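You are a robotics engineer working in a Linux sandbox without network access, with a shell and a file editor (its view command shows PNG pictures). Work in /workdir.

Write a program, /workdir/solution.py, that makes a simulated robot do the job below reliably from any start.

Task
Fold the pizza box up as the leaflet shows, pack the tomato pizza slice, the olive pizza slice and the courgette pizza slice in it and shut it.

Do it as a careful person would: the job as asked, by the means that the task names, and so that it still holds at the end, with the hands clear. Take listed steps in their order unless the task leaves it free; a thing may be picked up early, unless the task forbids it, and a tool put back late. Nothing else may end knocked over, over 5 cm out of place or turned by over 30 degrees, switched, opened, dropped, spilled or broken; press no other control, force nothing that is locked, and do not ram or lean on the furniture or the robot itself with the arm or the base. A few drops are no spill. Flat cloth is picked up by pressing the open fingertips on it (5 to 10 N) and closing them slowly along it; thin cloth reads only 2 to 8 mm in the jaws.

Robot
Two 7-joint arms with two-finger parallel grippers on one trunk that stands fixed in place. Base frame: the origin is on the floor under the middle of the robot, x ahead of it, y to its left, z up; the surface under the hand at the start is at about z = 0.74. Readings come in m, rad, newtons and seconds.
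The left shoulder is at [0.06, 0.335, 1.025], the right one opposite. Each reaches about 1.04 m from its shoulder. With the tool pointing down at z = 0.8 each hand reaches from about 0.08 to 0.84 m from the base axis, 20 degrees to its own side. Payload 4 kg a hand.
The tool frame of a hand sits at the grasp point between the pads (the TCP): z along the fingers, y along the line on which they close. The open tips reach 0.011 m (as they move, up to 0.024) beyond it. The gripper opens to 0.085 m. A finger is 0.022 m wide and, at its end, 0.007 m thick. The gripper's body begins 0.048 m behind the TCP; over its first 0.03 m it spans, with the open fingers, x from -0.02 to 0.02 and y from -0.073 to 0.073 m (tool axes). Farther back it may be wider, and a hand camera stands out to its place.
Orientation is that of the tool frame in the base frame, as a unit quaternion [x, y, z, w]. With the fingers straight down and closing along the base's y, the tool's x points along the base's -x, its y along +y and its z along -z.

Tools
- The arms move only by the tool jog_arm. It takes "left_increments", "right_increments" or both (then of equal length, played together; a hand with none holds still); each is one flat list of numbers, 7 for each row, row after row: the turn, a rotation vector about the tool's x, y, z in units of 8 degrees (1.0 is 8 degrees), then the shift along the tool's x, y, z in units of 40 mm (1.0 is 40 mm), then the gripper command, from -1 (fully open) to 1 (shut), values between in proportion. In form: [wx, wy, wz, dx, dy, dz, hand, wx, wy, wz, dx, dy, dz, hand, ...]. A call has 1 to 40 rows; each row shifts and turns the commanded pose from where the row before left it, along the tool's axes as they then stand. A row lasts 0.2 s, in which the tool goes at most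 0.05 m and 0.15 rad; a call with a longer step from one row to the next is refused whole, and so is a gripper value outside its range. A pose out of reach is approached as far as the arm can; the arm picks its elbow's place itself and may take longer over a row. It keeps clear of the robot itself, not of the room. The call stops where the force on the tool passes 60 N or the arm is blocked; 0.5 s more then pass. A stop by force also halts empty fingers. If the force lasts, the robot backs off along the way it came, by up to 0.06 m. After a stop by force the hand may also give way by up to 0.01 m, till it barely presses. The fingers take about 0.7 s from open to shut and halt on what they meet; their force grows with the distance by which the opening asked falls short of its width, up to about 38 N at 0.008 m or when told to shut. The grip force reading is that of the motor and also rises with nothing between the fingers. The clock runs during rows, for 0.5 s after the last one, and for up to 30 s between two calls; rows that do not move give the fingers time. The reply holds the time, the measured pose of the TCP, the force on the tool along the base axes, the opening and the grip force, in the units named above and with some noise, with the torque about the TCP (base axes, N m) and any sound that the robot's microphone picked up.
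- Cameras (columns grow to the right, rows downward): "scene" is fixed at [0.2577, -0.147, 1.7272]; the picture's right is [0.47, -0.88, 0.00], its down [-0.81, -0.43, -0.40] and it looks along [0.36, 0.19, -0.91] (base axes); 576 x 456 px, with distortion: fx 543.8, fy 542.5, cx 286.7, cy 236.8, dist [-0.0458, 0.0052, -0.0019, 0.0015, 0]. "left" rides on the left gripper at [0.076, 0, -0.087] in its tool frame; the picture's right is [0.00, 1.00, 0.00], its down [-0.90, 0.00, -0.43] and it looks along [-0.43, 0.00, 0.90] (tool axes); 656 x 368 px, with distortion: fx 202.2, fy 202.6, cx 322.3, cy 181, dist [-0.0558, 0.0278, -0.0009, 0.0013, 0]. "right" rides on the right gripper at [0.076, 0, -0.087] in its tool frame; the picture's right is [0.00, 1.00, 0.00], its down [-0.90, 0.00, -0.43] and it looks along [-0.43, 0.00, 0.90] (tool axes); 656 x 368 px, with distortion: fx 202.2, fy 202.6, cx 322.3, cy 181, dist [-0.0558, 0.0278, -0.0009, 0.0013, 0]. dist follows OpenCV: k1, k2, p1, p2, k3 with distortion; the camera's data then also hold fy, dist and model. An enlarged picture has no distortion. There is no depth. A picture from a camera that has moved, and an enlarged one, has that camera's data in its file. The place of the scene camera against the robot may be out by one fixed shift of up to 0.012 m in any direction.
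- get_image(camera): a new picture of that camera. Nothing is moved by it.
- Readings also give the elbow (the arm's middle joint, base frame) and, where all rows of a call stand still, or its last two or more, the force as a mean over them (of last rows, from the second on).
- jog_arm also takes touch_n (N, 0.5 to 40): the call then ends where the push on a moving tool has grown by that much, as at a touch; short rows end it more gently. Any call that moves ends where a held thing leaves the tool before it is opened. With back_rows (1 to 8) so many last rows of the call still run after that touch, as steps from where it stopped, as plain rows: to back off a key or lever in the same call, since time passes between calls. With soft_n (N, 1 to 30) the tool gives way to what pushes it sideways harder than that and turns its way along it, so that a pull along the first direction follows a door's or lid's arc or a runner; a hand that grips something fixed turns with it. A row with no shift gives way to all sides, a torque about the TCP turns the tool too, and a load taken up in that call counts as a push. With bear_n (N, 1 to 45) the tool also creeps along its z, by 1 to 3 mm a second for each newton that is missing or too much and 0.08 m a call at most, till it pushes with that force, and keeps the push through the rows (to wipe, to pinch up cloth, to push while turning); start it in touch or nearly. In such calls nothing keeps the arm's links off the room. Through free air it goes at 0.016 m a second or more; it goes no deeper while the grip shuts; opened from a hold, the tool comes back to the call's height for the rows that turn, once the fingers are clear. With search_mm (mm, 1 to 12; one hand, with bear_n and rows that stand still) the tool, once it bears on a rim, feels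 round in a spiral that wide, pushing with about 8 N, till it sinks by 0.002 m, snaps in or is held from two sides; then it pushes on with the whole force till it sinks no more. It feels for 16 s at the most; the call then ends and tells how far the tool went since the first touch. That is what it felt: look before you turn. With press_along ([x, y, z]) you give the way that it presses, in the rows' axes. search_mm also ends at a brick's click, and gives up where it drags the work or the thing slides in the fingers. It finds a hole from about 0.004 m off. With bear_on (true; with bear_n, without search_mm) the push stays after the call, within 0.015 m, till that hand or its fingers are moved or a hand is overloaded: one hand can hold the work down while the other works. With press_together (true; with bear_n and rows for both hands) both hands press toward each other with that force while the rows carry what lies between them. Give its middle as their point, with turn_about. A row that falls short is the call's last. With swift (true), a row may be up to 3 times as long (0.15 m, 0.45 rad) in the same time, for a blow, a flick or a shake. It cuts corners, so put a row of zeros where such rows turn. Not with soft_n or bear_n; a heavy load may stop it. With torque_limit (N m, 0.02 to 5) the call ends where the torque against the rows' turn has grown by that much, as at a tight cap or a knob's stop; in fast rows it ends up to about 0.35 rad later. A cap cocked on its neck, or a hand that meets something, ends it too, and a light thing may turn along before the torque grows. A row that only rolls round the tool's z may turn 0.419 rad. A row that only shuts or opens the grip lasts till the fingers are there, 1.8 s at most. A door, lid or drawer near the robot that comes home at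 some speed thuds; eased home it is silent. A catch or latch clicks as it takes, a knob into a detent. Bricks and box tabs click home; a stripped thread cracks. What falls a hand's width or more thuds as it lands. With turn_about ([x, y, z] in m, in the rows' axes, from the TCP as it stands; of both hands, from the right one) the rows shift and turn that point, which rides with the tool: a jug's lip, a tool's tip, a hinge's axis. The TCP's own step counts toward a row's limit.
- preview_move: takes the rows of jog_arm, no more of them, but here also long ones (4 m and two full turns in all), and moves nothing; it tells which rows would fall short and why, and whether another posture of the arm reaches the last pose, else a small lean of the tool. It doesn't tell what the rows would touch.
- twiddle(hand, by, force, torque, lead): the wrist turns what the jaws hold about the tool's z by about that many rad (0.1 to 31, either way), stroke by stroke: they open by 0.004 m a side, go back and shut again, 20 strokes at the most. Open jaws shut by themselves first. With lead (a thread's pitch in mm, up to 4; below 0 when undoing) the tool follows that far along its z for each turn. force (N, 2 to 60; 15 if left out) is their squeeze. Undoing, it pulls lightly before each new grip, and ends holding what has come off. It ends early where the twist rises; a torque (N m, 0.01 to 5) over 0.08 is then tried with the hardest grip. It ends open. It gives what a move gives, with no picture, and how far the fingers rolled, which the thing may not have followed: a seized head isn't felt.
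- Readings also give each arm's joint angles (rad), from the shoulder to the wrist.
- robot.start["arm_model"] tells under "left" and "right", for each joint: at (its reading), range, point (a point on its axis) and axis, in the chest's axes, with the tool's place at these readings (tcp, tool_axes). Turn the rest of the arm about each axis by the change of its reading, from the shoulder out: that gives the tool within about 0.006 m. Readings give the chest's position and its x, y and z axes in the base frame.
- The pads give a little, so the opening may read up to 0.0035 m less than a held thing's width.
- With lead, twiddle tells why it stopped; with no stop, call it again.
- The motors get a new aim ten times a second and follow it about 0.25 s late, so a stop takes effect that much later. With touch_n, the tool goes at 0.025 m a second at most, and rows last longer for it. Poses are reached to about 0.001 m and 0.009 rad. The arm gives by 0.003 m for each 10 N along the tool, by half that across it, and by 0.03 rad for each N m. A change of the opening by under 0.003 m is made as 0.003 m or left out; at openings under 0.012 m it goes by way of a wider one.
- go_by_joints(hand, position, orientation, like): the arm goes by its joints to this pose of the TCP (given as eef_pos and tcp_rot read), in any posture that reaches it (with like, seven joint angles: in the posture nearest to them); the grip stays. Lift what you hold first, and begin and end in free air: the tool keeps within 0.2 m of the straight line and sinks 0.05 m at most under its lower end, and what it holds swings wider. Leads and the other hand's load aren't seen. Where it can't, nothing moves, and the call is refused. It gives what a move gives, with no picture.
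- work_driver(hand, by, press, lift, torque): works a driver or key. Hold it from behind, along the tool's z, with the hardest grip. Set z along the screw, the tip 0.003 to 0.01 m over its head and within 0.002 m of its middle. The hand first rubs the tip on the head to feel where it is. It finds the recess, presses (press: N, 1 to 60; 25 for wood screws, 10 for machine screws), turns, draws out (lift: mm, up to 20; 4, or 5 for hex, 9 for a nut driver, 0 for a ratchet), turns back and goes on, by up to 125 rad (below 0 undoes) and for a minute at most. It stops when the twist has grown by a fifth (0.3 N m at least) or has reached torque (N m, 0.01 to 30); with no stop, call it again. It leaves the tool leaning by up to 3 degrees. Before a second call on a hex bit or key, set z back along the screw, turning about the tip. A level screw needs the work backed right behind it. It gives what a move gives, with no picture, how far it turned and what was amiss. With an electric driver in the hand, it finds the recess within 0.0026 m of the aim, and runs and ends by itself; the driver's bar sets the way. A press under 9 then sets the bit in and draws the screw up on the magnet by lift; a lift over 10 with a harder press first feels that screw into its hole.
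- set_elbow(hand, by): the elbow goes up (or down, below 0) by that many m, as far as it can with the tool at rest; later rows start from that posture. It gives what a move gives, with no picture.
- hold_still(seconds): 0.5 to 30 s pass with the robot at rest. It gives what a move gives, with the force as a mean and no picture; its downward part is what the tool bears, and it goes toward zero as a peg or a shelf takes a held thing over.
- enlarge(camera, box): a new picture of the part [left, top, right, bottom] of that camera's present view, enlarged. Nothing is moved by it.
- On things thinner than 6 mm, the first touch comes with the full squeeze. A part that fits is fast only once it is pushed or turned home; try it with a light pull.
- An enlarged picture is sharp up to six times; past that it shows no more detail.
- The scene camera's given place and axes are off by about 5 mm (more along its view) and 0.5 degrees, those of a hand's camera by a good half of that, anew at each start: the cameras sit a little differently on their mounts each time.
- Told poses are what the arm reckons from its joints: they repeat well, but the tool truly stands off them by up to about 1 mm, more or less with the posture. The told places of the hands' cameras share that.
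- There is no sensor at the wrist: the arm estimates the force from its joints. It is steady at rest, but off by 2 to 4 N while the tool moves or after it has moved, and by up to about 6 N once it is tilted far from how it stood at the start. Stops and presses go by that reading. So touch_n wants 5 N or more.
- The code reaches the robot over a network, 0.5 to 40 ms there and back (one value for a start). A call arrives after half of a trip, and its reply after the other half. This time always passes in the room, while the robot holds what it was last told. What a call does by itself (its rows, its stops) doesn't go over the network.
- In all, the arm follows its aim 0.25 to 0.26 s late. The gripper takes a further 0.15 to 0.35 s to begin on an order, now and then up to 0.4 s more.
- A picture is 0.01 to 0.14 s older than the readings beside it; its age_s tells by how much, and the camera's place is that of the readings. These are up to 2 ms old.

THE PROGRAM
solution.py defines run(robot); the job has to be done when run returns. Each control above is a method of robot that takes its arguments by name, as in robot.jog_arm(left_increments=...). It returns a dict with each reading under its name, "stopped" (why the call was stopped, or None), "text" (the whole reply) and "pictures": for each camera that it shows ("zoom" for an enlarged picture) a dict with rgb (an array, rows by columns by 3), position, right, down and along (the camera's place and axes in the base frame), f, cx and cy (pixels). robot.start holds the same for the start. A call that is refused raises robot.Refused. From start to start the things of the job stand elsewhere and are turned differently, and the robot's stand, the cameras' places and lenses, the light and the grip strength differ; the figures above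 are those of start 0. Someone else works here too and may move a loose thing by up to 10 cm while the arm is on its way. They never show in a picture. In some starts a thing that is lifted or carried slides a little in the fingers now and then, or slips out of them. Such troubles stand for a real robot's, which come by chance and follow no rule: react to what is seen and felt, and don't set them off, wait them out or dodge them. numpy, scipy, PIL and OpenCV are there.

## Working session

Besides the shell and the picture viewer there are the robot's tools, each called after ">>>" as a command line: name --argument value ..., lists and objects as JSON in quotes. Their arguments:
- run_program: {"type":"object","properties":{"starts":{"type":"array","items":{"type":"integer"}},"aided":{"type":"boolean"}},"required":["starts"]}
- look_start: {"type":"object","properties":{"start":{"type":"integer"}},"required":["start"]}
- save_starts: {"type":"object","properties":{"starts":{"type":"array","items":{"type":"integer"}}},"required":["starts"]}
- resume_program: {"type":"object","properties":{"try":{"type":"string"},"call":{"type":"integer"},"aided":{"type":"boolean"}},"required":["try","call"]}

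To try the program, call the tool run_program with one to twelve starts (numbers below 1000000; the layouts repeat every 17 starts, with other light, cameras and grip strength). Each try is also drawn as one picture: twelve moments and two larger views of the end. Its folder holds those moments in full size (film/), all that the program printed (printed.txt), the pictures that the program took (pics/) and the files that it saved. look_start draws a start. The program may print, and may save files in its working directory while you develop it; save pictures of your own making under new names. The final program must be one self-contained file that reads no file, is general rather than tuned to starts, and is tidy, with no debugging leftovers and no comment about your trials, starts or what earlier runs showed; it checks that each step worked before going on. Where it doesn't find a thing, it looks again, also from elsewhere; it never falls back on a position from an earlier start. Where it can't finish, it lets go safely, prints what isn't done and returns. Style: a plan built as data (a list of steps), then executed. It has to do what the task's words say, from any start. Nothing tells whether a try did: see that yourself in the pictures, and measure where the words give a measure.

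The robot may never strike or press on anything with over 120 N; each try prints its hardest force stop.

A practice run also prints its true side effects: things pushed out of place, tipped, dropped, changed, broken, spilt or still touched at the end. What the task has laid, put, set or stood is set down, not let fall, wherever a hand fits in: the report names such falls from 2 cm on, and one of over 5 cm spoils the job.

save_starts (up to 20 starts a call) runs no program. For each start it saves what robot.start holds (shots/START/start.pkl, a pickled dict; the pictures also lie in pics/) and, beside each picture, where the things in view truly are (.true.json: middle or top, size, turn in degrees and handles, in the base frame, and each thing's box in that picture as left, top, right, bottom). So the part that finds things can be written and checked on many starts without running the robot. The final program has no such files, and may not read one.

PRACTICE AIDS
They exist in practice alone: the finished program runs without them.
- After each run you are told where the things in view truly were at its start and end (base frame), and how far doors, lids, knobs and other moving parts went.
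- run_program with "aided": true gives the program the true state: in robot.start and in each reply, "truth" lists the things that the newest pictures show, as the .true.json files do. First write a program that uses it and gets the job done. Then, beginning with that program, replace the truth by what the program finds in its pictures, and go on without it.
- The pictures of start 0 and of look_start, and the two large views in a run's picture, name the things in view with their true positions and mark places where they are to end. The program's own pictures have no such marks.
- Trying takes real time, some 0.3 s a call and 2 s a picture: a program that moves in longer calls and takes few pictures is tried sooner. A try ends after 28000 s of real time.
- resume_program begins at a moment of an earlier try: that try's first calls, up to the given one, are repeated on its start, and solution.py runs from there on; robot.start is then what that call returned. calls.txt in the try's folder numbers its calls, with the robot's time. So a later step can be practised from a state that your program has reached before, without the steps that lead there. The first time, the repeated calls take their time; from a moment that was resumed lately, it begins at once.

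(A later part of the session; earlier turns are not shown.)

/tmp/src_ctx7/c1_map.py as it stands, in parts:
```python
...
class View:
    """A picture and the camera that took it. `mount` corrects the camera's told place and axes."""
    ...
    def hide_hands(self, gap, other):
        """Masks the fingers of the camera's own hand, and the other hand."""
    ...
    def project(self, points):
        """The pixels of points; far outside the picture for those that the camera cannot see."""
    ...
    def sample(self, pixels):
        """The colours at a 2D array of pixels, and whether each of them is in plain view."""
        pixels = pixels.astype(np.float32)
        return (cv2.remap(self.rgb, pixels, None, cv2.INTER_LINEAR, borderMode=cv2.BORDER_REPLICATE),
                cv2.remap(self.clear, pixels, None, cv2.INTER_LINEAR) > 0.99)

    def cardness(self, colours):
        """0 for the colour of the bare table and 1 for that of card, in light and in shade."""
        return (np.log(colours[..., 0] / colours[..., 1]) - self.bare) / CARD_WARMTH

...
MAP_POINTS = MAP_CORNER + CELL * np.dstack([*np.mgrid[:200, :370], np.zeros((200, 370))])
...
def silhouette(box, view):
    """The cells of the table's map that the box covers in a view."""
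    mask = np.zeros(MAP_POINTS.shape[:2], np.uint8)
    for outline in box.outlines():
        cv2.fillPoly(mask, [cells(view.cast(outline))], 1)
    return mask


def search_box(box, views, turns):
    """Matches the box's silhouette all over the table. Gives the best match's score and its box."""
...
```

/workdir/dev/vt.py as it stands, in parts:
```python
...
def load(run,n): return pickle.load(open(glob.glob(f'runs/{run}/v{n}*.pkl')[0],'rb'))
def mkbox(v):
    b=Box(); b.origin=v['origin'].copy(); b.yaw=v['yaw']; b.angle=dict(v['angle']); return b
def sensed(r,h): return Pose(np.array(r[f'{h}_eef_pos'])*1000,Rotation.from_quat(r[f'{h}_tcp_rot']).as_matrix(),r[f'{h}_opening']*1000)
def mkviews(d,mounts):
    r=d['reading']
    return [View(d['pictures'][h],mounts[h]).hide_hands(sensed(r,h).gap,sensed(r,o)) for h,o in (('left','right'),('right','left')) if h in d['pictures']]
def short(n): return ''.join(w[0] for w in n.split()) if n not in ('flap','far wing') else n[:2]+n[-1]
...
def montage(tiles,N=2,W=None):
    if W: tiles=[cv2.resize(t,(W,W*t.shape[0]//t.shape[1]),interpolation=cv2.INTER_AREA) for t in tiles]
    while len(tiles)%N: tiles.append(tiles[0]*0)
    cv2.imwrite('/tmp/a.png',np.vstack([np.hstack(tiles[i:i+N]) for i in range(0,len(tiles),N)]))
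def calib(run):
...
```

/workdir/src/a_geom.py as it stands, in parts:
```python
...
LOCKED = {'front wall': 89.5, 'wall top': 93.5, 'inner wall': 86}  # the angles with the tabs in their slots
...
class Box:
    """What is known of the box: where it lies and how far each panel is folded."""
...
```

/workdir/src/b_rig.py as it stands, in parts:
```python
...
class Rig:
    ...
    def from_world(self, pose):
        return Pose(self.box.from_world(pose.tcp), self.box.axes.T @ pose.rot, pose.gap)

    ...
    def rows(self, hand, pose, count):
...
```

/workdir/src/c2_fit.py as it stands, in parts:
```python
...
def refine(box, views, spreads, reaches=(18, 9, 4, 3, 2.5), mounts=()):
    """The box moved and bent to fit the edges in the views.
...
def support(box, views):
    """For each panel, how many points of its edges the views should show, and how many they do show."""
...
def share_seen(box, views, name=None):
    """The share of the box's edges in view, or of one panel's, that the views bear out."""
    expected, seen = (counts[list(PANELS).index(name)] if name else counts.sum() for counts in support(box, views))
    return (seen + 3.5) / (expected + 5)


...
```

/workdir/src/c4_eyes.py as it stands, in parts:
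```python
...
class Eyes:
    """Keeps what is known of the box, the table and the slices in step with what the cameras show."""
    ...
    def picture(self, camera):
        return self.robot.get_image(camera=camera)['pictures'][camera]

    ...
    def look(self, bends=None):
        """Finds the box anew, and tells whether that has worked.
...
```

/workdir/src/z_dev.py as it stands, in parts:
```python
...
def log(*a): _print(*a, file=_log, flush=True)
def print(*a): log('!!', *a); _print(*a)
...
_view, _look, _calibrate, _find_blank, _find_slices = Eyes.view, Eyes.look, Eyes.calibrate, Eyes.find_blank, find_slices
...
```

>>> save_starts --starts '[1020,1021,1022,1023,1024,1025,1026,1027,1028,1029,1030,1031,1032,1033,1034,1035,1036,1037,1038,1039]'

```text
shots/1020: start.pkl, pics/000_scene.true.json, pics/000_right.true.json, pics/000_left.true.json
shots/1021: start.pkl, pics/000_scene.true.json, pics/000_right.true.json, pics/000_left.true.json
shots/1022: start.pkl, pics/000_scene.true.json, pics/000_right.true.json, pics/000_left.true.json
shots/1023: start.pkl, pics/000_scene.true.json, pics/000_right.true.json, pics/000_left.true.json
shots/1024: start.pkl, pics/000_scene.true.json, pics/000_right.true.json, pics/000_left.true.json
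shots/1025: start.pkl, pics/000_scene.true.json, pics/000_right.true.json, pics/000_left.true.json
shots/1026: start.pkl, pics/000_scene.true.json, pics/000_right.true.json, pics/000_left.true.json
shots/1027: start.pkl, pics/000_scene.true.json, pics/000_right.true.json, pics/000_left.true.json
shots/1028: start.pkl, pics/000_scene.true.json, pics/000_right.true.json, pics/000_left.true.json
shots/1029: start.pkl, pics/000_scene.true.json, pics/000_right.true.json, pics/000_left.true.json
shots/1030: start.pkl, pics/000_scene.true.json, pics/000_right.true.json, pics/000_left.true.json
shots/1031: start.pkl, pics/000_scene.true.json, pics/000_right.true.json, pics/000_left.true.json
shots/1032: start.pkl, pics/000_scene.true.json, pics/000_right.true.json, pics/000_left.true.json
shots/1033: start.pkl, pics/000_scene.true.json, pics/000_right.true.json, pics/000_left.true.json
shots/1034: start.pkl, pics/000_scene.true.json, pics/000_right.true.json, pics/000_left.true.json
shots/1035: start.pkl, pics/000_scene.true.json, pics/000_right.true.json, pics/000_left.true.json
shots/1036: start.pkl, pics/000_scene.true.json, pics/000_right.true.json, pics/000_left.true.json
shots/1037: start.pkl, pics/000_scene.true.json, pics/000_right.true.json, pics/000_left.true.json
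shots/1038: start.pkl, pics/000_scene.true.json, pics/000_right.true.json, pics/000_left.true.json
shots/1039: start.pkl, pics/000_scene.true.json, pics/000_right.true.json, pics/000_left.true.json
```

```bash
cd /workdir; cat > dev/col.py <<'E'
exec(open('/workdir/dev/vt.py').read())
import json
def shot(n):
    st=pickle.load(open(f'shots/{n}/start.pkl','rb')); T={}
    for c in ('left','right','scene'):
        d=json.load(open(glob.glob(f'shots/{n}/pics/*{c}.true.json')[0])); d=d if isinstance(d,list) else d['things']; T.update({t['name']:t for t in d})
    b=Box(); b.origin[:2]=np.array(T['pizza box']['centre'][:2])*1000; b.yaw=T['pizza box']['yaw']
    V={h:View(st['pictures'][h],np.zeros(6)).hide_hands(85,sensed(st,o)) for h,o in (('left','right'),('right','left'))}
    V['scene']=View(st['pictures']['scene'],np.zeros(6))
    return st,T,b,V
SHOTS=sorted(int(os.path.basename(p)) for p in glob.glob('shots/*'))
E
python3 - <<'E'
exec(open('/workdir/dev/col.py').read())
import matplotlib; matplotlib.use('Agg'); import matplotlib.pyplot as plt
fig,ax=plt.subplots(1,3,figsize=(16,6)); rows=[]
for n in SHOTS:
    st,T,b,V=shot(n)
    for h in ('left','right'):
        v=V[h]; m=silhouette(b,v); inn=cv2.erode(m,np.ones((7,7)))>0; out=(cv2.dilate(m,np.ones((15,15)))>0)&~(cv2.dilate(m,np.ones((7,7)))>0)&(MAP_POINTS[...,0]>b.origin[0]-60)
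        c,cl=v.sample(v.project(MAP_POINTS)); c=cv2.blur(c,(3,3))
        if (inn&cl).sum()<300: continue
        w=np.log(c[...,0]/c[...,1])-v.bare; g=c[...,1]
        for k,msk in enumerate((inn,out)):
            G,W=g[msk&cl],w[msk&cl]; bins=np.arange(40,260,8); P=[(np.median(G[s]),np.median(W[s])) for lo in bins for s in [(G>=lo)&(G<lo+8)] if s.sum()>15]
            if P: ax[k].plot(*np.array(P).T,lw=.6)
        rows.append((n,h[0],int(np.median(g[inn&cl])),round(float(np.median(w[inn&cl])/.21),2),int(np.median(g[out&cl])),round(float(v.bare),2)))
        ax[2].plot(np.median(g[inn&cl]),np.median(w[inn&cl]),'.')
for a in ax: a.grid()
plt.tight_layout(); plt.savefig('/tmp/a.png',dpi=80)
rows.sort(key=lambda r:r[3]); print(len(rows),rows[:12],rows[-6:])
E
```

```text
Traceback (most recent call last):
  File "<stdin>", line 2, in <module>
ModuleNotFoundError: No module named 'matplotlib'
```

View /tmp/a.png

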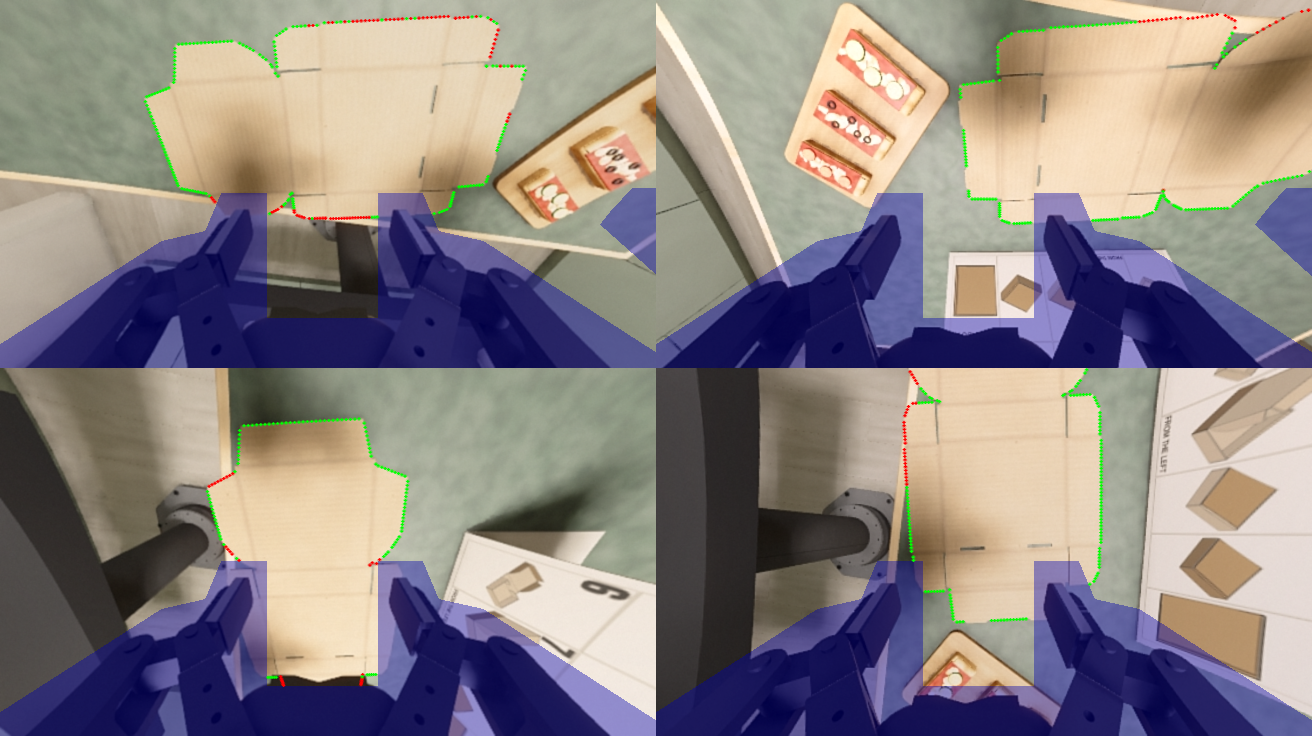

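```bash
cd /workdir; cat > /tmp/c.py <<'E'
exec(open('/workdir/dev/col.py').read())
rows=[]; A=[[],[]]; bins=np.arange(48,260,12)
for n in SHOTS:
    st,T,b,V=shot(n)
    for h in ('left','right'):
        v=V[h]; m=silhouette(b,v); inn=cv2.erode(m,np.ones((7,7)))>0; out=(cv2.dilate(m,np.ones((15,15)))>0)&~(cv2.dilate(m,np.ones((7,7)))>0)&(MAP_POINTS[...,0]>b.origin[0]-60)
        c,cl=v.sample(v.project(MAP_POINTS)); c=cv2.blur(c,(3,3))
        if (inn&cl).sum()<300: continue
        w=v.cardness(c); g=c[...,1]
        for k,msk in enumerate((inn,out)):
            G,W=g[msk&cl],w[msk&cl]; A[k].append([np.median(W[s]) if s.sum()>15 else np.nan for lo in bins for s in [(G>=lo)&(G<lo+12)]])
        rows.append((n,h[0],int(np.median(g[inn&cl])),round(float(np.median(w[inn&cl])),2),int(np.median(g[out&cl])),round(float(v.bare),2)))
import warnings; warnings.simplefilter('ignore')
for i,lo in enumerate(bins): print(lo+6,*[f'| n={np.isfinite(a).sum():3d} '+' '.join(f'{x:.2f}' for x in np.nanpercentile(a,[2,20,50,80,98])) for a in (np.array(A[0])[:,i],np.array(A[1])[:,i])])
rows.sort(key=lambda r:r[3]); print(len(rows),rows[:12],rows[-6:]); print(np.percentile([r[2] for r in rows],[0,10,50,90,100]))
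E
python3 /tmp/c.py
```

```text
54 | n=  0 nan nan nan nan nan | n=  0 nan nan nan nan nan
66 | n=  1 1.56 1.56 1.56 1.56 1.56 | n=  0 nan nan nan nan nan
78 | n=  3 1.32 1.33 1.35 1.41 1.45 | n=  1 -0.19 -0.19 -0.19 -0.19 -0.19
90 | n=  5 1.08 1.17 1.26 1.32 1.35 | n=  8 -0.19 -0.16 -0.11 0.73 1.06
102 | n=  9 1.04 1.18 1.22 1.29 1.30 | n= 23 -0.22 -0.17 -0.11 0.57 1.02
114 | n= 14 0.84 1.04 1.18 1.24 1.37 | n= 38 -0.21 -0.17 -0.11 -0.02 0.62
126 | n= 22 0.89 1.06 1.13 1.17 1.30 | n= 60 -0.21 -0.16 -0.10 -0.03 0.57
138 | n= 38 0.78 0.89 1.04 1.14 1.25 | n= 86 -0.21 -0.16 -0.10 -0.00 0.21
150 | n= 50 0.71 0.90 0.98 1.07 1.19 | n= 91 -0.19 -0.14 -0.08 0.04 0.48
162 | n= 70 0.74 0.79 0.91 1.02 1.12 | n= 80 -0.15 -0.11 -0.02 0.28 0.68
174 | n= 87 0.65 0.79 0.88 0.96 1.08 | n= 62 -0.15 -0.06 0.03 0.48 0.99
186 | n= 87 0.60 0.79 0.86 0.93 1.04 | n= 42 -0.10 -0.02 0.13 0.52 0.97
198 | n= 83 0.57 0.70 0.82 0.90 0.98 | n= 28 -0.08 0.10 0.47 0.79 0.99
210 | n= 60 0.52 0.63 0.76 0.85 0.95 | n= 15 0.12 0.39 0.48 0.74 0.92
222 | n= 32 0.50 0.58 0.69 0.81 0.92 | n=  6 0.38 0.48 0.51 0.72 0.80
234 | n= 14 0.33 0.46 0.63 0.72 0.88 | n=  3 0.31 0.31 0.33 0.33 0.33
246 | n=  5 0.20 0.24 0.40 0.54 0.57 | n=  0 nan nan nan nan nan
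258 | n=  0 nan nan nan nan nan | n=  0 nan nan nan nan nan
111 [(1023, 'r', 238, 0.27, 191, 0.02), (1015, 'r', 226, 0.52, 167, 0.02), (1017, 'r', 223, 0.52, 156, 0.03), (1025, 'r', 230, 0.53, 186, -0.02), (4, 'r', 192, 0.55, 147, -0.05), (1023, 'l', 213, 0.56, 176, -0.03), (1033, 'r', 203, 0.56, 156, -0.0), (1021, 'r', 222, 0.57, 168, -0.02), (1025, 'l', 225, 0.57, 171, -0.04), (1037, 'r', 212, 0.57, 157, -0.06), (1033, 'l', 203, 0.59, 167, -0.02), (4, 'l', 199, 0.6, 156, -0.05)] [(7, 'l', 186, 0.98, 153, -0.13), (11, 'l', 168, 0.99, 129, -0.09), (1031, 'l', 182, 0.99, 135, -0.09), (2, 'l', 172, 1.0, 138, -0.06), (1017, 'l', 179, 1.02, 129, -0.09), (1029, 'l', 179, 1.08, 128, -0.11)]
[134. 166. 195. 221. 238.]
```

```bash
cd /workdir; python3 - <<'E'
exec(open('/workdir/dev/col.py').read())
tiles=[]
for n,h in ((1023,'right'),(1023,'left'),(1025,'right'),(1017,'right'),(1015,'right'),(1029,'left')):
    st,T,b,V=shot(n); tiles.append(V[h].picture['rgb'][...,::-1].copy())
montage(tiles)
E
```

```text
(no output)
```

View /tmp/a.png

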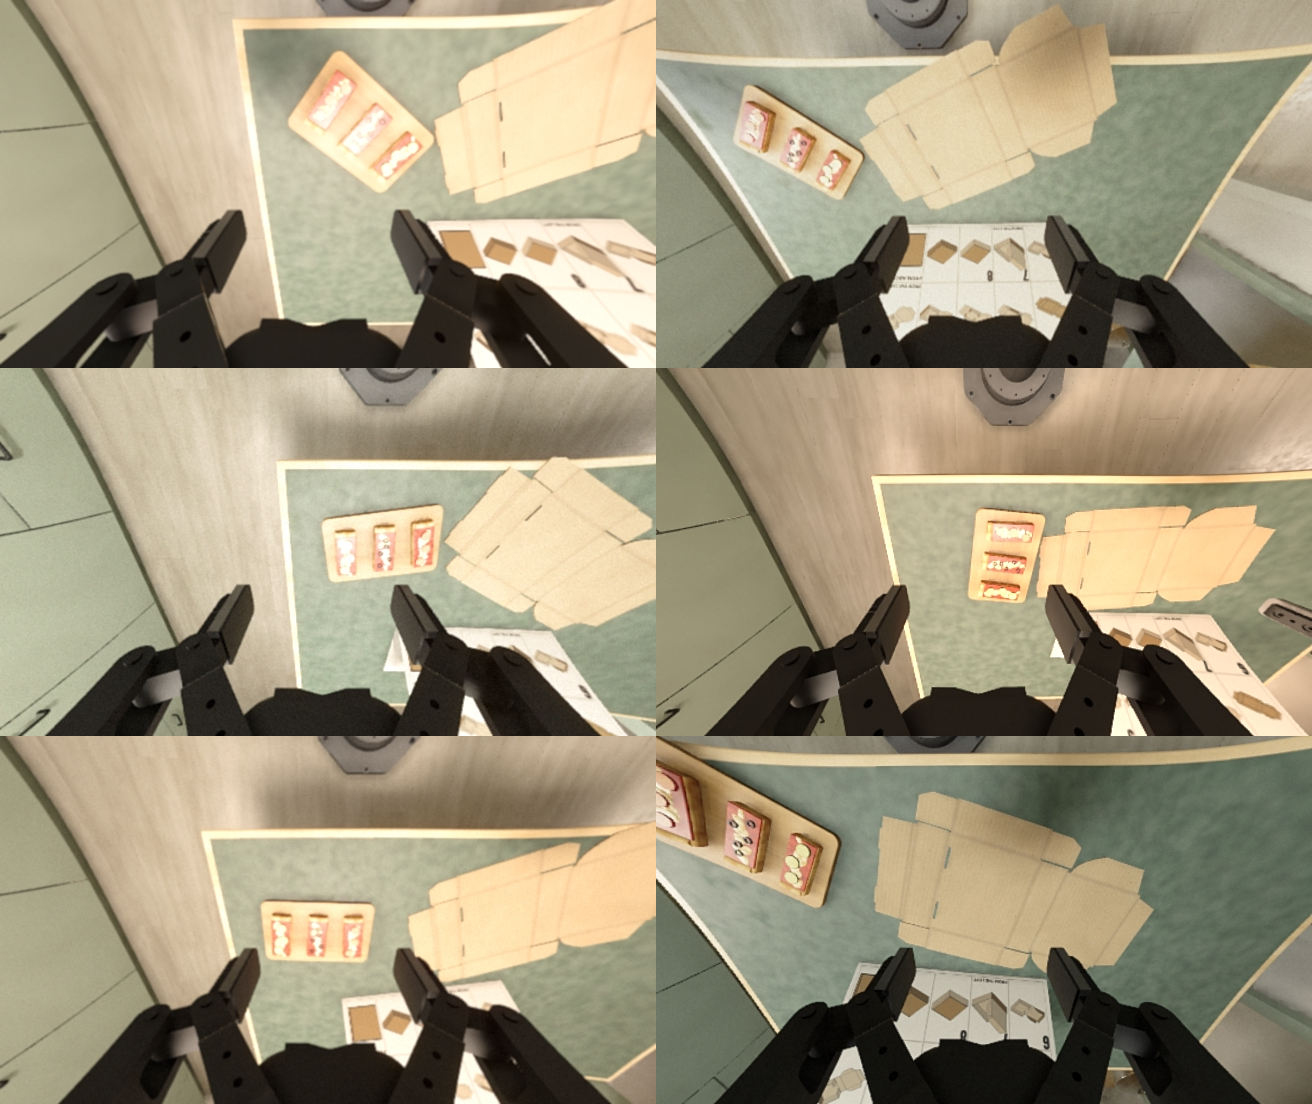

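```bash
cd /workdir; cat > dev/ev.py <<'E'
"""vision regression: start shots + saved looks"""
exec(open('/workdir/dev/col.py').read())
from multiprocessing import Pool
def one_shot(n):
    st,T,b,V=shot(n); out=[]
    for h in ('left','right'):
        if support(b,[V[h]])[0].sum()<80: continue
        m=V[h].mount; f=refine(b,[V[h]],{},(9,4,3,2.5),[m]); out.append((round(float(share_seen(f,[V[h]])),2),n,h[0]))
        m[:]=0
    s,f=search_box(Box(),list(V.values()),range(-60,61,3))
    return out,(round(s,2),n,round(float(np.linalg.norm(f.origin-b.origin))),round(f.yaw-b.yaw))
def one_look(f):
    d=pickle.load(open(f,'rb')); t=mkbox(d['truth']); views=mkviews(d,d['mounts']); e=Eyes(None,None,mkbox(d['belief'])); e.views=lambda:views
    ok=e.look(d['bends']); o=t.from_world(e.box.origin)
    ang=[(abs(e.box.angle[k]-t.angle[k]),short(k)) for k in (d['bends'] or {}) if k not in LOCKED or not t.locked and t.angle[k]>0]
    ang=[a for a in ang if not(a[1].endswith('e') and len(d['bends'])>1)]
    return f[5:-9],ok,float(share_seen(e.box,views)),np.hypot(*o[:2]),abs(e.box.yaw-t.yaw),max(ang,default=(0,''))
if __name__=='__main__':
    cv2.setNumThreads(1)
    with Pool(os.cpu_count()) as p:
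        if 's' in sys.argv[1]:
            R=p.map(one_shot,SHOTS); S=sorted(x for r in R for x in r[0]); print('share',np.percentile([s[0] for s in S],[0,10,50,90]).round(2).tolist(),S[:8])
            B=sorted(r[1] for r in R); print('search',B[:4],'worst',sorted(B,key=lambda x:-x[2])[:3])
        if 'l' in sys.argv[1]:
            F=[f for g in sys.argv[2:] or ['059*','063_start2[1457]','063_start45'] for f in sorted(glob.glob(f'runs/{g}/v*_look.pkl'))]
            R=p.map(one_look,F); P=lambda v:np.percentile(v,[50,90,99,100]).round(2).tolist()
            print(len(R),'lost',[r[0] for r in R if not r[1]],'\nshare',np.percentile([r[2] for r in R],[0,5,50]).round(2).tolist(),'pos',P([r[3] for r in R]),'yaw',P([r[4] for r in R]),'ang',P([r[5][0] for r in R if r[5][1]]))
            print([(r[0],round(r[5][0],1),r[5][1]) for r in sorted(R,key=lambda r:-r[5][0])[:5]],[(r[0],round(r[3],1)) for r in sorted(R,key=lambda r:-r[3])[:4]])
E
nproc; export OMP_NUM_THREADS=1 OPENBLAS_NUM_THREADS=1; time python3 dev/ev.py sl
```

```text
2
share [0.21, 0.64, 0.94, 0.98] [(0.21, 1023, 'r'), (0.41, 1023, 'l'), (0.41, 1025, 'l'), (0.48, 1025, 'r'), (0.54, 1033, 'r'), (0.58, 4, 'r'), (0.59, 3, 'r'), (0.6, 1030, 'l')]
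search [(0.29, 1023, 14, -1), (0.29, 1030, 13, -2), (0.35, 1, 11, 2), (0.35, 1015, 5, -1)] worst [(0.48, 1006, 19, -1), (0.45, 1026, 18, 1), (0.52, 1027, 15, 1)]
299 lost [] 
share [0.59, 0.69, 0.82] pos [1.05, 2.13, 3.08, 5.71] yaw [0.15, 0.41, 0.92, 0.95] ang [0.96, 2.32, 3.96, 5.06]
[('059_start29/v243', np.float64(5.1), 'l'), ('063_start21/v256', np.float64(4.1), 'l'), ('059_start20/v256', np.float64(3.4), 'l'), ('063_start25/v247', np.float64(3.3), 'l'), ('059_start29/v228', np.float64(3.2), 'flp')] [('059_start22/v238', np.float64(5.7)), ('063_start24/v311', np.float64(3.2)), ('063_start24/v338', np.float64(3.1)), ('063_start24/v359', np.float64(3.1))]
real	1m51.157s
user	3m14.514s
sys	0m1.934s
```

```bash
cd /workdir; ls; wc -l src/*; cat src/c1_map.py src/c2_fit.py
```

```text
dev
pics
runs
shots
solution.py
src
start0
  203 src/a_geom.py
  265 src/b_rig.py
  164 src/c1_map.py
  166 src/c2_fit.py
   97 src/c3_slices.py
  111 src/c4_eyes.py
  766 src/d_steps.py
  182 src/z_dev.py
 1954 total
# ---------------------------------------------------------------- pictures

CARD_WARMTH = 0.21  # log(red / green) of card, over that of the table
DARK = 45
HAND_HULL = np.array([(x, sy * y, z) for sy in (1, -1) for x, y, z in (
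    (14, 18, 27), (-14, 18, 27), (22, 66, -45), (-22, 66, -45), (102, 22, -82), (102, 22, -128),
    (-64, 20, -82), (45, 45, -260), (-45, 45, -260))], float)


class View:
    """A picture and the camera that took it. `mount` corrects the camera's told place and axes."""

    def __init__(self, picture, mount):
        self.picture, self.mount = picture, mount
        self.rgb = picture['rgb'].astype(np.float32) + 4
        self.clear = np.ones(self.rgb.shape[:2], np.float32)
        red, green, _ = cv2.split(cv2.blur(self.rgb, (5, 5))[::3, ::3])
        warmth = np.log(red / green)[green > DARK]
        self.bare = np.median(warmth[warmth < np.percentile(warmth, 4) + 0.08])

    def hide_hands(self, gap, other):
        """Masks the fingers of the camera's own hand, and the other hand."""
        wide = gap / 215
        half = [(max(wide - 0.12, 0), 0.68), (max(wide - 0.12, 0), 0.06), (0.1 + wide, 0.06), (0.18 + wide, 0.25),
                (0.4 + wide, 0.3), (1.5 + wide, 1.0)]
        fingers = np.array(mirrored(half)) * self.picture['f'] + (self.picture['cx'], self.picture['cy'])
        cv2.fillPoly(self.clear, [np.int32(fingers)], 0)
        hull = HAND_HULL + Y * np.sign(HAND_HULL) * (HAND_HULL[:, 2:] > 0) * other.gap / 2
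        points = np.linspace(hull[:, None], hull, 8).reshape(-1, 3) @ other.rot.T + other.tcp
        pixels = self.project(points)
        pixels = pixels[np.abs(pixels).max(1) < 2000]
        if len(pixels) > 2:
            cv2.fillConvexPoly(self.clear, cv2.convexHull(np.int32(pixels)), 0)
        return self

    def camera(self):
        axes = np.array([self.picture[way] for way in ('right', 'down', 'along')]).T
        return (np.array(self.picture['position']) * 1000 + axes @ self.mount[:3],
                axes @ cv2.Rodrigues(self.mount[3:] / 300)[0])

    def project(self, points):
        """The pixels of points; far outside the picture for those that the camera cannot see."""
        position, axes = self.camera()
        x, y, z = np.moveaxis((points - position) @ axes, -1, 0)
        x, y, picture = x / np.maximum(z, 1), y / np.maximum(z, 1), self.picture
        k1, k2, p1, p2, k3 = picture.get('dist', [0] * 5)
        r2 = np.minimum(x * x + y * y, 6)
        radial = 1 + r2 * (k1 + r2 * (k2 + r2 * k3))
        u = picture['f'] * (x * radial + 2 * p1 * x * y + p2 * (r2 + 2 * x * x)) + picture['cx']
        v = picture.get('fy', picture['f']) * (y * radial + p1 * (r2 + 2 * y * y) + 2 * p2 * x * y) + picture['cy']
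        return np.where((z > 1)[..., None], np.stack([u, v], -1), -1e4)

    def sample(self, pixels):
        """The colours at a 2D array of pixels, and whether each of them is in plain view."""
        pixels = pixels.astype(np.float32)
        return (cv2.remap(self.rgb, pixels, None, cv2.INTER_LINEAR, borderMode=cv2.BORDER_REPLICATE),
                cv2.remap(self.clear, pixels, None, cv2.INTER_LINEAR) > 0.99)

    def cardness(self, colours):
        """0 for the colour of the bare table and 1 for that of card, in light and in shade."""
        return (np.log(colours[..., 0] / colours[..., 1]) - self.bare) / CARD_WARMTH

    def cast(self, points):
        """Where points are seen against the table."""
        position = self.camera()[0]
        drop = np.maximum(position[2] - points[..., 2:], 40)
        return position + (points - position) * (position[2] - TABLE) / drop


CELL = 4.0
MAP_CORNER = np.array([240.0, -700.0, TABLE])
MAP_POINTS = MAP_CORNER + CELL * np.dstack([*np.mgrid[:200, :370], np.zeros((200, 370))])


def cells(points):
    """The (column, row) in the table's map of points."""
    return np.round((points - MAP_CORNER)[..., 1::-1] / CELL).astype(np.int32)


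def warmth_map(view):
    """The table from above, as a view shows it: 0 where it is bare, 1 on card, NaN where it is not seen."""
    colours, clear = view.sample(view.project(MAP_POINTS))
    seen = cv2.erode(np.uint8(clear & (colours[..., 1] > DARK)), np.ones((3, 3))) > 0
    return np.where(seen, cv2.blur(view.cardness(colours), (2, 2)), np.nan).astype(np.float32)


def silhouette(box, view):
    """The cells of the table's map that the box covers in a view."""
    mask = np.zeros(MAP_POINTS.shape[:2], np.uint8)
    for outline in box.outlines():
        cv2.fillPoly(mask, [cells(view.cast(outline))], 1)
    return mask


def search_box(box, views, turns):
    """Matches the box's silhouette all over the table. Gives the best match's score and its box."""
    maps = [np.nan_to_num(np.clip(warmth_map(view), 0, 1) * 2 - 1) for view in views]
    best = (-np.inf, box)
    for yaw in turns:
        trial, score, reach = box.varied(yaw=yaw), 0, 100
        column, row = cells(trial.origin)
        for view, cardness in zip(views, maps):
            inside = np.zeros((2 * reach + 1,) * 2, np.float32)
            for outline in trial.outlines():
                cv2.fillPoly(inside, [cells(view.cast(outline)) - (column, row) + reach], 1)
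            rim = cv2.dilate(inside, np.ones((11, 11))) - inside
            score += cv2.filter2D(cardness, -1, inside / inside.sum() - rim / rim.sum(), borderType=cv2.BORDER_CONSTANT)
        _, top, _, (column, row) = cv2.minMaxLoc(score / len(views) / 2)
        if top > best[0]:
            best = (top, trial.varied(shift=(MAP_POINTS[row, column] - trial.origin)[:2]))
    return best


def beyond(value, low, high):
    return np.maximum(0, np.maximum(low - value, value - high))


class Table:
    """Where the table is free, where its near edge runs, and so where the box is best worked on."""

    RIM = 12  # the table's edge is trimmed with wood
    # What the card and the fingers sweep over (left, right, front, back), until and after the front is locked.
    ROOM = {False: [(-110, 195, -150, 150), (-100, 100, -232, -150), (-110, 150, 150, 345)],
            True: [(-100, 115, -135, 150), (-110, 195, 150, 290), (-100, 100, 290, 380)]}

    def __init__(self, box, views):
        bare = np.zeros(MAP_POINTS.shape[:2], bool)
        for view in views:
            bare |= cv2.morphologyEx(np.uint8(warmth_map(view) < 0.3), cv2.MORPH_OPEN, np.ones((3, 3))) > 0
        covered = cv2.dilate(silhouette(box, views[0]), np.ones((7, 7))) > 0
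        _, labels = cv2.connectedComponents(np.uint8(bare & ~covered), connectivity=4)
        around = labels[(cv2.dilate(np.uint8(covered), np.ones((7, 7))) > 0) & (labels > 0)]
        counts = np.bincount(around, minlength=2)
        bare = np.isin(labels, np.flatnonzero(counts > 0.1 * counts.max()))
        middle = cells(box.origin)[0]
        nearest = [column.argmax() for column in bare.T[max(middle - 90, 0):middle + 110] if column.any()]
        self.edge = MAP_CORNER[0] + CELL * np.percentile(nearest, 30) - self.RIM
        self.taken = np.float32(~bare & ~covered & (MAP_POINTS[..., 0] > self.edge + 30))

    def misfit(self, yaw, locked):
        """For each cell of the map, how badly it suits the box at a yaw."""
        reach = 100
        room = np.zeros((2 * reach + 1,) * 2, np.float32)
        for left, right, front, back in self.ROOM[locked]:
            corners = np.array([(left, front, 0), (right, front, 0), (right, back, 0), (left, back, 0)])
            cv2.fillPoly(room, [cells(corners @ turn(Z, yaw).T + MAP_CORNER) + reach], 1)
        x, y, _ = np.moveaxis(MAP_POINTS, -1, 0)
        ledge = x + (turn(Z, yaw) @ ((-130.5, 222, 0) if locked else (-143, 5, 0)))[0] - self.edge
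        return (cv2.filter2D(self.taken, -1, room) * CELL ** 2 / 30
                + 3 * beyond(x, self.edge + 105, np.inf) + beyond(x, 505, 545)
                + 0.3 * beyond(y, *((80, 150) if locked else (130, 170))) + 3 * beyond(yaw, -1, 3)
                + np.clip(5 * (15 - abs(ledge - 4)), 0, 25))  # a finger needs table beside the near edge, or none

    def best_place(self, box):
        """The best origin and yaw, and how much worse the box lies now."""
        places = []
        for yaw in range(-11, 14, 3):
            misfit = cv2.blur(self.misfit(yaw, box.locked), (3, 3))
            misfit += 0.01 * np.linalg.norm(MAP_POINTS - box.origin, axis=2)
            least, _, (column, row), _ = cv2.minMaxLoc(misfit)
            places.append((least, yaw, MAP_POINTS[row, column]))
        least, yaw, origin = min(places, key=lambda place: place[0])
        column, row = np.clip(cells(box.origin), 0, np.array(self.taken.shape[::-1]) - 1)
        return origin.copy(), yaw, self.misfit(wrapped(box.yaw), box.locked)[row, column] - least
# ---------------------------------------------------------------- fitting the box to pictures

def borders(outline):
    """The first and last points of a convex outline's sides, and the direction out of each."""
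    first = np.array(outline, float)
    last = np.roll(first, -1, 0)
    out = (last - first) @ [[0, 1], [-1, 0]] / np.linalg.norm(last - first, axis=1, keepdims=True)
    return first, last, out * np.sign(((first - first.mean(0)) * out).sum(1, keepdims=True))


BORDERS = [borders(panel.outline) for panel in PANELS.values()]
RIM = np.array([(index, *first + (last - first) * part, CARD / 2, *out, 0)
                for index, sides in enumerate(BORDERS) for first, last, out in zip(*sides)
                for part in arc(0, 1, 5 / np.linalg.norm(last - first))[1:-1]])
RIM = RIM[(RIM[:, 2] > -187.9) | (np.abs(np.abs(RIM[:, 1]) - 50.5) > 20)]  # the tabs are left out
RIM_PANEL, RIM_POINT, RIM_OUT = RIM[:, 0].astype(int), RIM[:, 1:4], RIM[:, 4:]


def unit(vectors):
    return vectors / (np.linalg.norm(vectors, axis=-1, keepdims=True) + 1e-9)


def placed(frames, panels, points):
    """Where points of the flat blank are, each on the panel with a given index."""
    rots, shifts = frames
    return np.einsum('nij,nj->ni', rots[panels], points) + shifts[panels]


def first_hit(frames, position, rays):
    """The index of the panel that each ray meets first, or -1, and at which multiple of the ray."""
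    panel, nearest = np.full(len(rays), -1), np.full(len(rays), np.inf)
    for index, (rot, shift, (first, _, out)) in enumerate(zip(*frames, BORDERS)):
        start, way = (position - shift) @ rot, rays @ rot
        reach = (CARD / 2 - start[2]) / (way[:, 2] + 1e-9)
        spots = start[:2] + reach[:, None] * way[:, :2]
        hit = (reach > 0) & (reach < nearest) & (spots @ out.T < (first * out).sum(1) + 0.8).all(1)
        panel[hit], nearest[hit] = index, reach[hit]
    return panel, nearest


class Edges:
    """The edges that a view should show of a box, and where they are found in the picture."""

    def __init__(self, box, view, reach):
        """Searches across each edge, about `reach` mm either way."""
        frames, position = box.frames(), view.camera()[0]
        points = placed(frames, RIM_PANEL, RIM_POINT)
        rots = frames[0][RIM_PANEL]
        out, normal, rays = np.einsum('nij,nj->ni', rots, RIM_OUT), rots[:, :, 2], points - position
        across = unit(np.cross(rays, np.cross(normal, out)))
        across *= np.sign((across * out).sum(1, keepdims=True))
        face = np.sign((across * normal).sum(1, keepdims=True)) * CARD / 2  # the face whose rim is outermost
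        pixels = view.project(points + face * normal)
        step = view.project(points + face * normal + across) - pixels
        scale = np.linalg.norm(step, axis=1)

        _, depth = first_hit(frames, position, rays)
        behind, farther = (first_hit(frames, position, rays + aside * across)[0] for aside in (2, 4.5))
        behind = np.where(farther < 0, behind, farther)
        outline = behind < 0
        level = (frames[0][behind, :, 2] * normal).sum(1) > 0.95
        wanted = outline | (~level & (reach < 5))  # from far off, only outlines can be told apart
        keep = np.flatnonzero((depth > 0.985) & wanted & view.sample(pixels[None])[1][0])
        self.view, self.panels, self.outline = view, RIM_PANEL[keep], outline[keep]
        self.points, self.scale = (RIM_POINT + face * Z)[keep], scale[keep]
        self.pixels, self.normals = pixels[keep], unit(step[keep])
        self.offsets = self.strength = np.zeros(0)
        if len(keep):
            self.search(reach * self.scale + 1.5)
        self.trust = self.strength / ((0.6 + 0.4 * self.scale) * np.where(self.outline, 1, 2.5)) ** 2 / 8

    def search(self, reach):
        """Outlines show as a step from card to table in hue, and the other edges as a step in brightness."""
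        places = np.arange(-2 * int(reach.max()) - 7, 2 * int(reach.max()) + 8) / 2
        colours, clear = self.view.sample(self.pixels[:, None] + places[:, None] * self.normals[:, None])
        red, green = (cv2.GaussianBlur(colours[..., channel], (7, 1), 1.2) for channel in (0, 1))
        light = green[:, np.abs(places) <= 3].mean(1, keepdims=True) + 10
        warmth = (red - np.exp(self.view.bare) * green) / CARD_WARMTH
        steps = np.where(self.outline[:, None], warmth[:, :-6] - warmth[:, 6:],
                         3 * np.abs(green[:, :-6] - green[:, 6:])) / light * (clear[:, :-6] & clear[:, 6:])
        peaks = (steps[:, 1:-1] > steps[:, :-2]) & (steps[:, 1:-1] >= steps[:, 2:])
        places = places[4:-4]
        merit = np.clip(steps[:, 1:-1] * 2.5 - 0.5, 0, 1) * peaks * np.clip(1 - (places / reach[:, None]) ** 2, 0, 1)
        self.offsets, self.strength = places[merit.argmax(1)], merit.max(1)

    def misses(self, frames):
        """By how many pixels the box's edges miss those that were found."""
        moved = self.view.project(placed(frames, self.panels, self.points)) - self.pixels
        return (moved * self.normals).sum(1) - self.offsets


def refine(box, views, spreads, reaches=(18, 9, 4, 3, 2.5), mounts=()):
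    """The box moved and bent to fit the edges in the views.

    `spreads` tells how far the angle of each panel in it may be off. Any cameras' `mounts` are fitted too, in place.
    """
    names, count = list(spreads), 3 + len(spreads)
    prior = np.diag(np.r_[6, 6, 2, list(spreads.values()), [2.5, 2.5, 3.5, 1.5, 1.5, 1.5] * len(mounts)] ** -2.0)
    change = np.zeros(len(prior))

    def changed(by):
        for mount, value in zip(mounts, by[count:].reshape(-1, 6)):
            mount[:] = value
        return box.varied(by[:2], by[2], {name: box.angle[name] + part for name, part in zip(names, by[3:])})

    def misses(by):
        frames = changed(by).frames()
        return np.concatenate([edges.misses(frames) for edges in found])

    for reach in reaches:
        found = [Edges(changed(change), view, reach) for view in views]
        miss = misses(change)
        slope = np.array([misses(change + 0.1 * way) - miss for way in np.eye(len(change))]).T / 0.1
        limit = np.concatenate([0.5 + edges.scale * reach / 4 for edges in found])
        trust = np.concatenate([edges.trust for edges in found])
        step = np.zeros(len(change))
        for _ in range(6):
            weighted = slope.T * trust / (1 + ((miss + slope @ step) / limit) ** 2)
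            step = -np.linalg.solve(weighted @ slope + prior, weighted @ miss + prior @ change)
        change += step
    return changed(change)


def support(box, views):
    """For each panel, how many points of its edges the views should show, and how many they do show."""
    expected, seen = np.zeros((2, len(PANELS)))
    for view in views:
        edges = Edges(box, view, 2.5)
        weight = np.where(edges.outline, 1, 0.5)
        expected += np.bincount(edges.panels, weight, len(PANELS))
        seen += np.bincount(edges.panels, weight * edges.strength, len(PANELS))
    return expected, seen


def share_seen(box, views, name=None):
    """The share of the box's edges in view, or of one panel's, that the views bear out."""
    expected, seen = (counts[list(PANELS).index(name)] if name else counts.sum() for counts in support(box, views))
    return (seen + 3.5) / (expected + 5)


def merit(box, views):
    expected, seen = support(box, views)
    return seen.sum() - 0.6 * expected.sum()


def search_about(box, views, rings=((45, 6), (90, 12))):
    """The best fit from starts at the box's last place and on rings round it, each a radius and a count."""
    starts = [box.varied(radius * np.array(sincos(way))) for radius, ways in ((0, 1), *rings)
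              for way in np.arange(ways) * 360 / ways]
    return max((refine(start, views, {}, (30, 24, 16, 9, 4)) for start in starts), key=lambda fit: merit(fit, views))


def scan_angles(box, views, names):
    """Tries the named panels at all angles, the first two together and then each by itself.

    A panel stays as it was unless the views speak for another angle.
    """
    def best(options):
        other = max((box.varied(angles=angles) for angles in options), key=lambda option: merit(option, views))
        return other if merit(other, views) > merit(box, views) + 4 else box

    if len(names) > 1 and PANELS[names[1]].parent == names[0] and 'side' not in names[0]:
        box = best({names[0]: first, names[1]: second} for first in range(0, 97, 6) for second in range(0, 97, 8))
    for name in names * min(len(names), 2):
        box = best({name: angle} for angle in range(-72 if 'ear' in name else 0, 140, 4))
    return box
```

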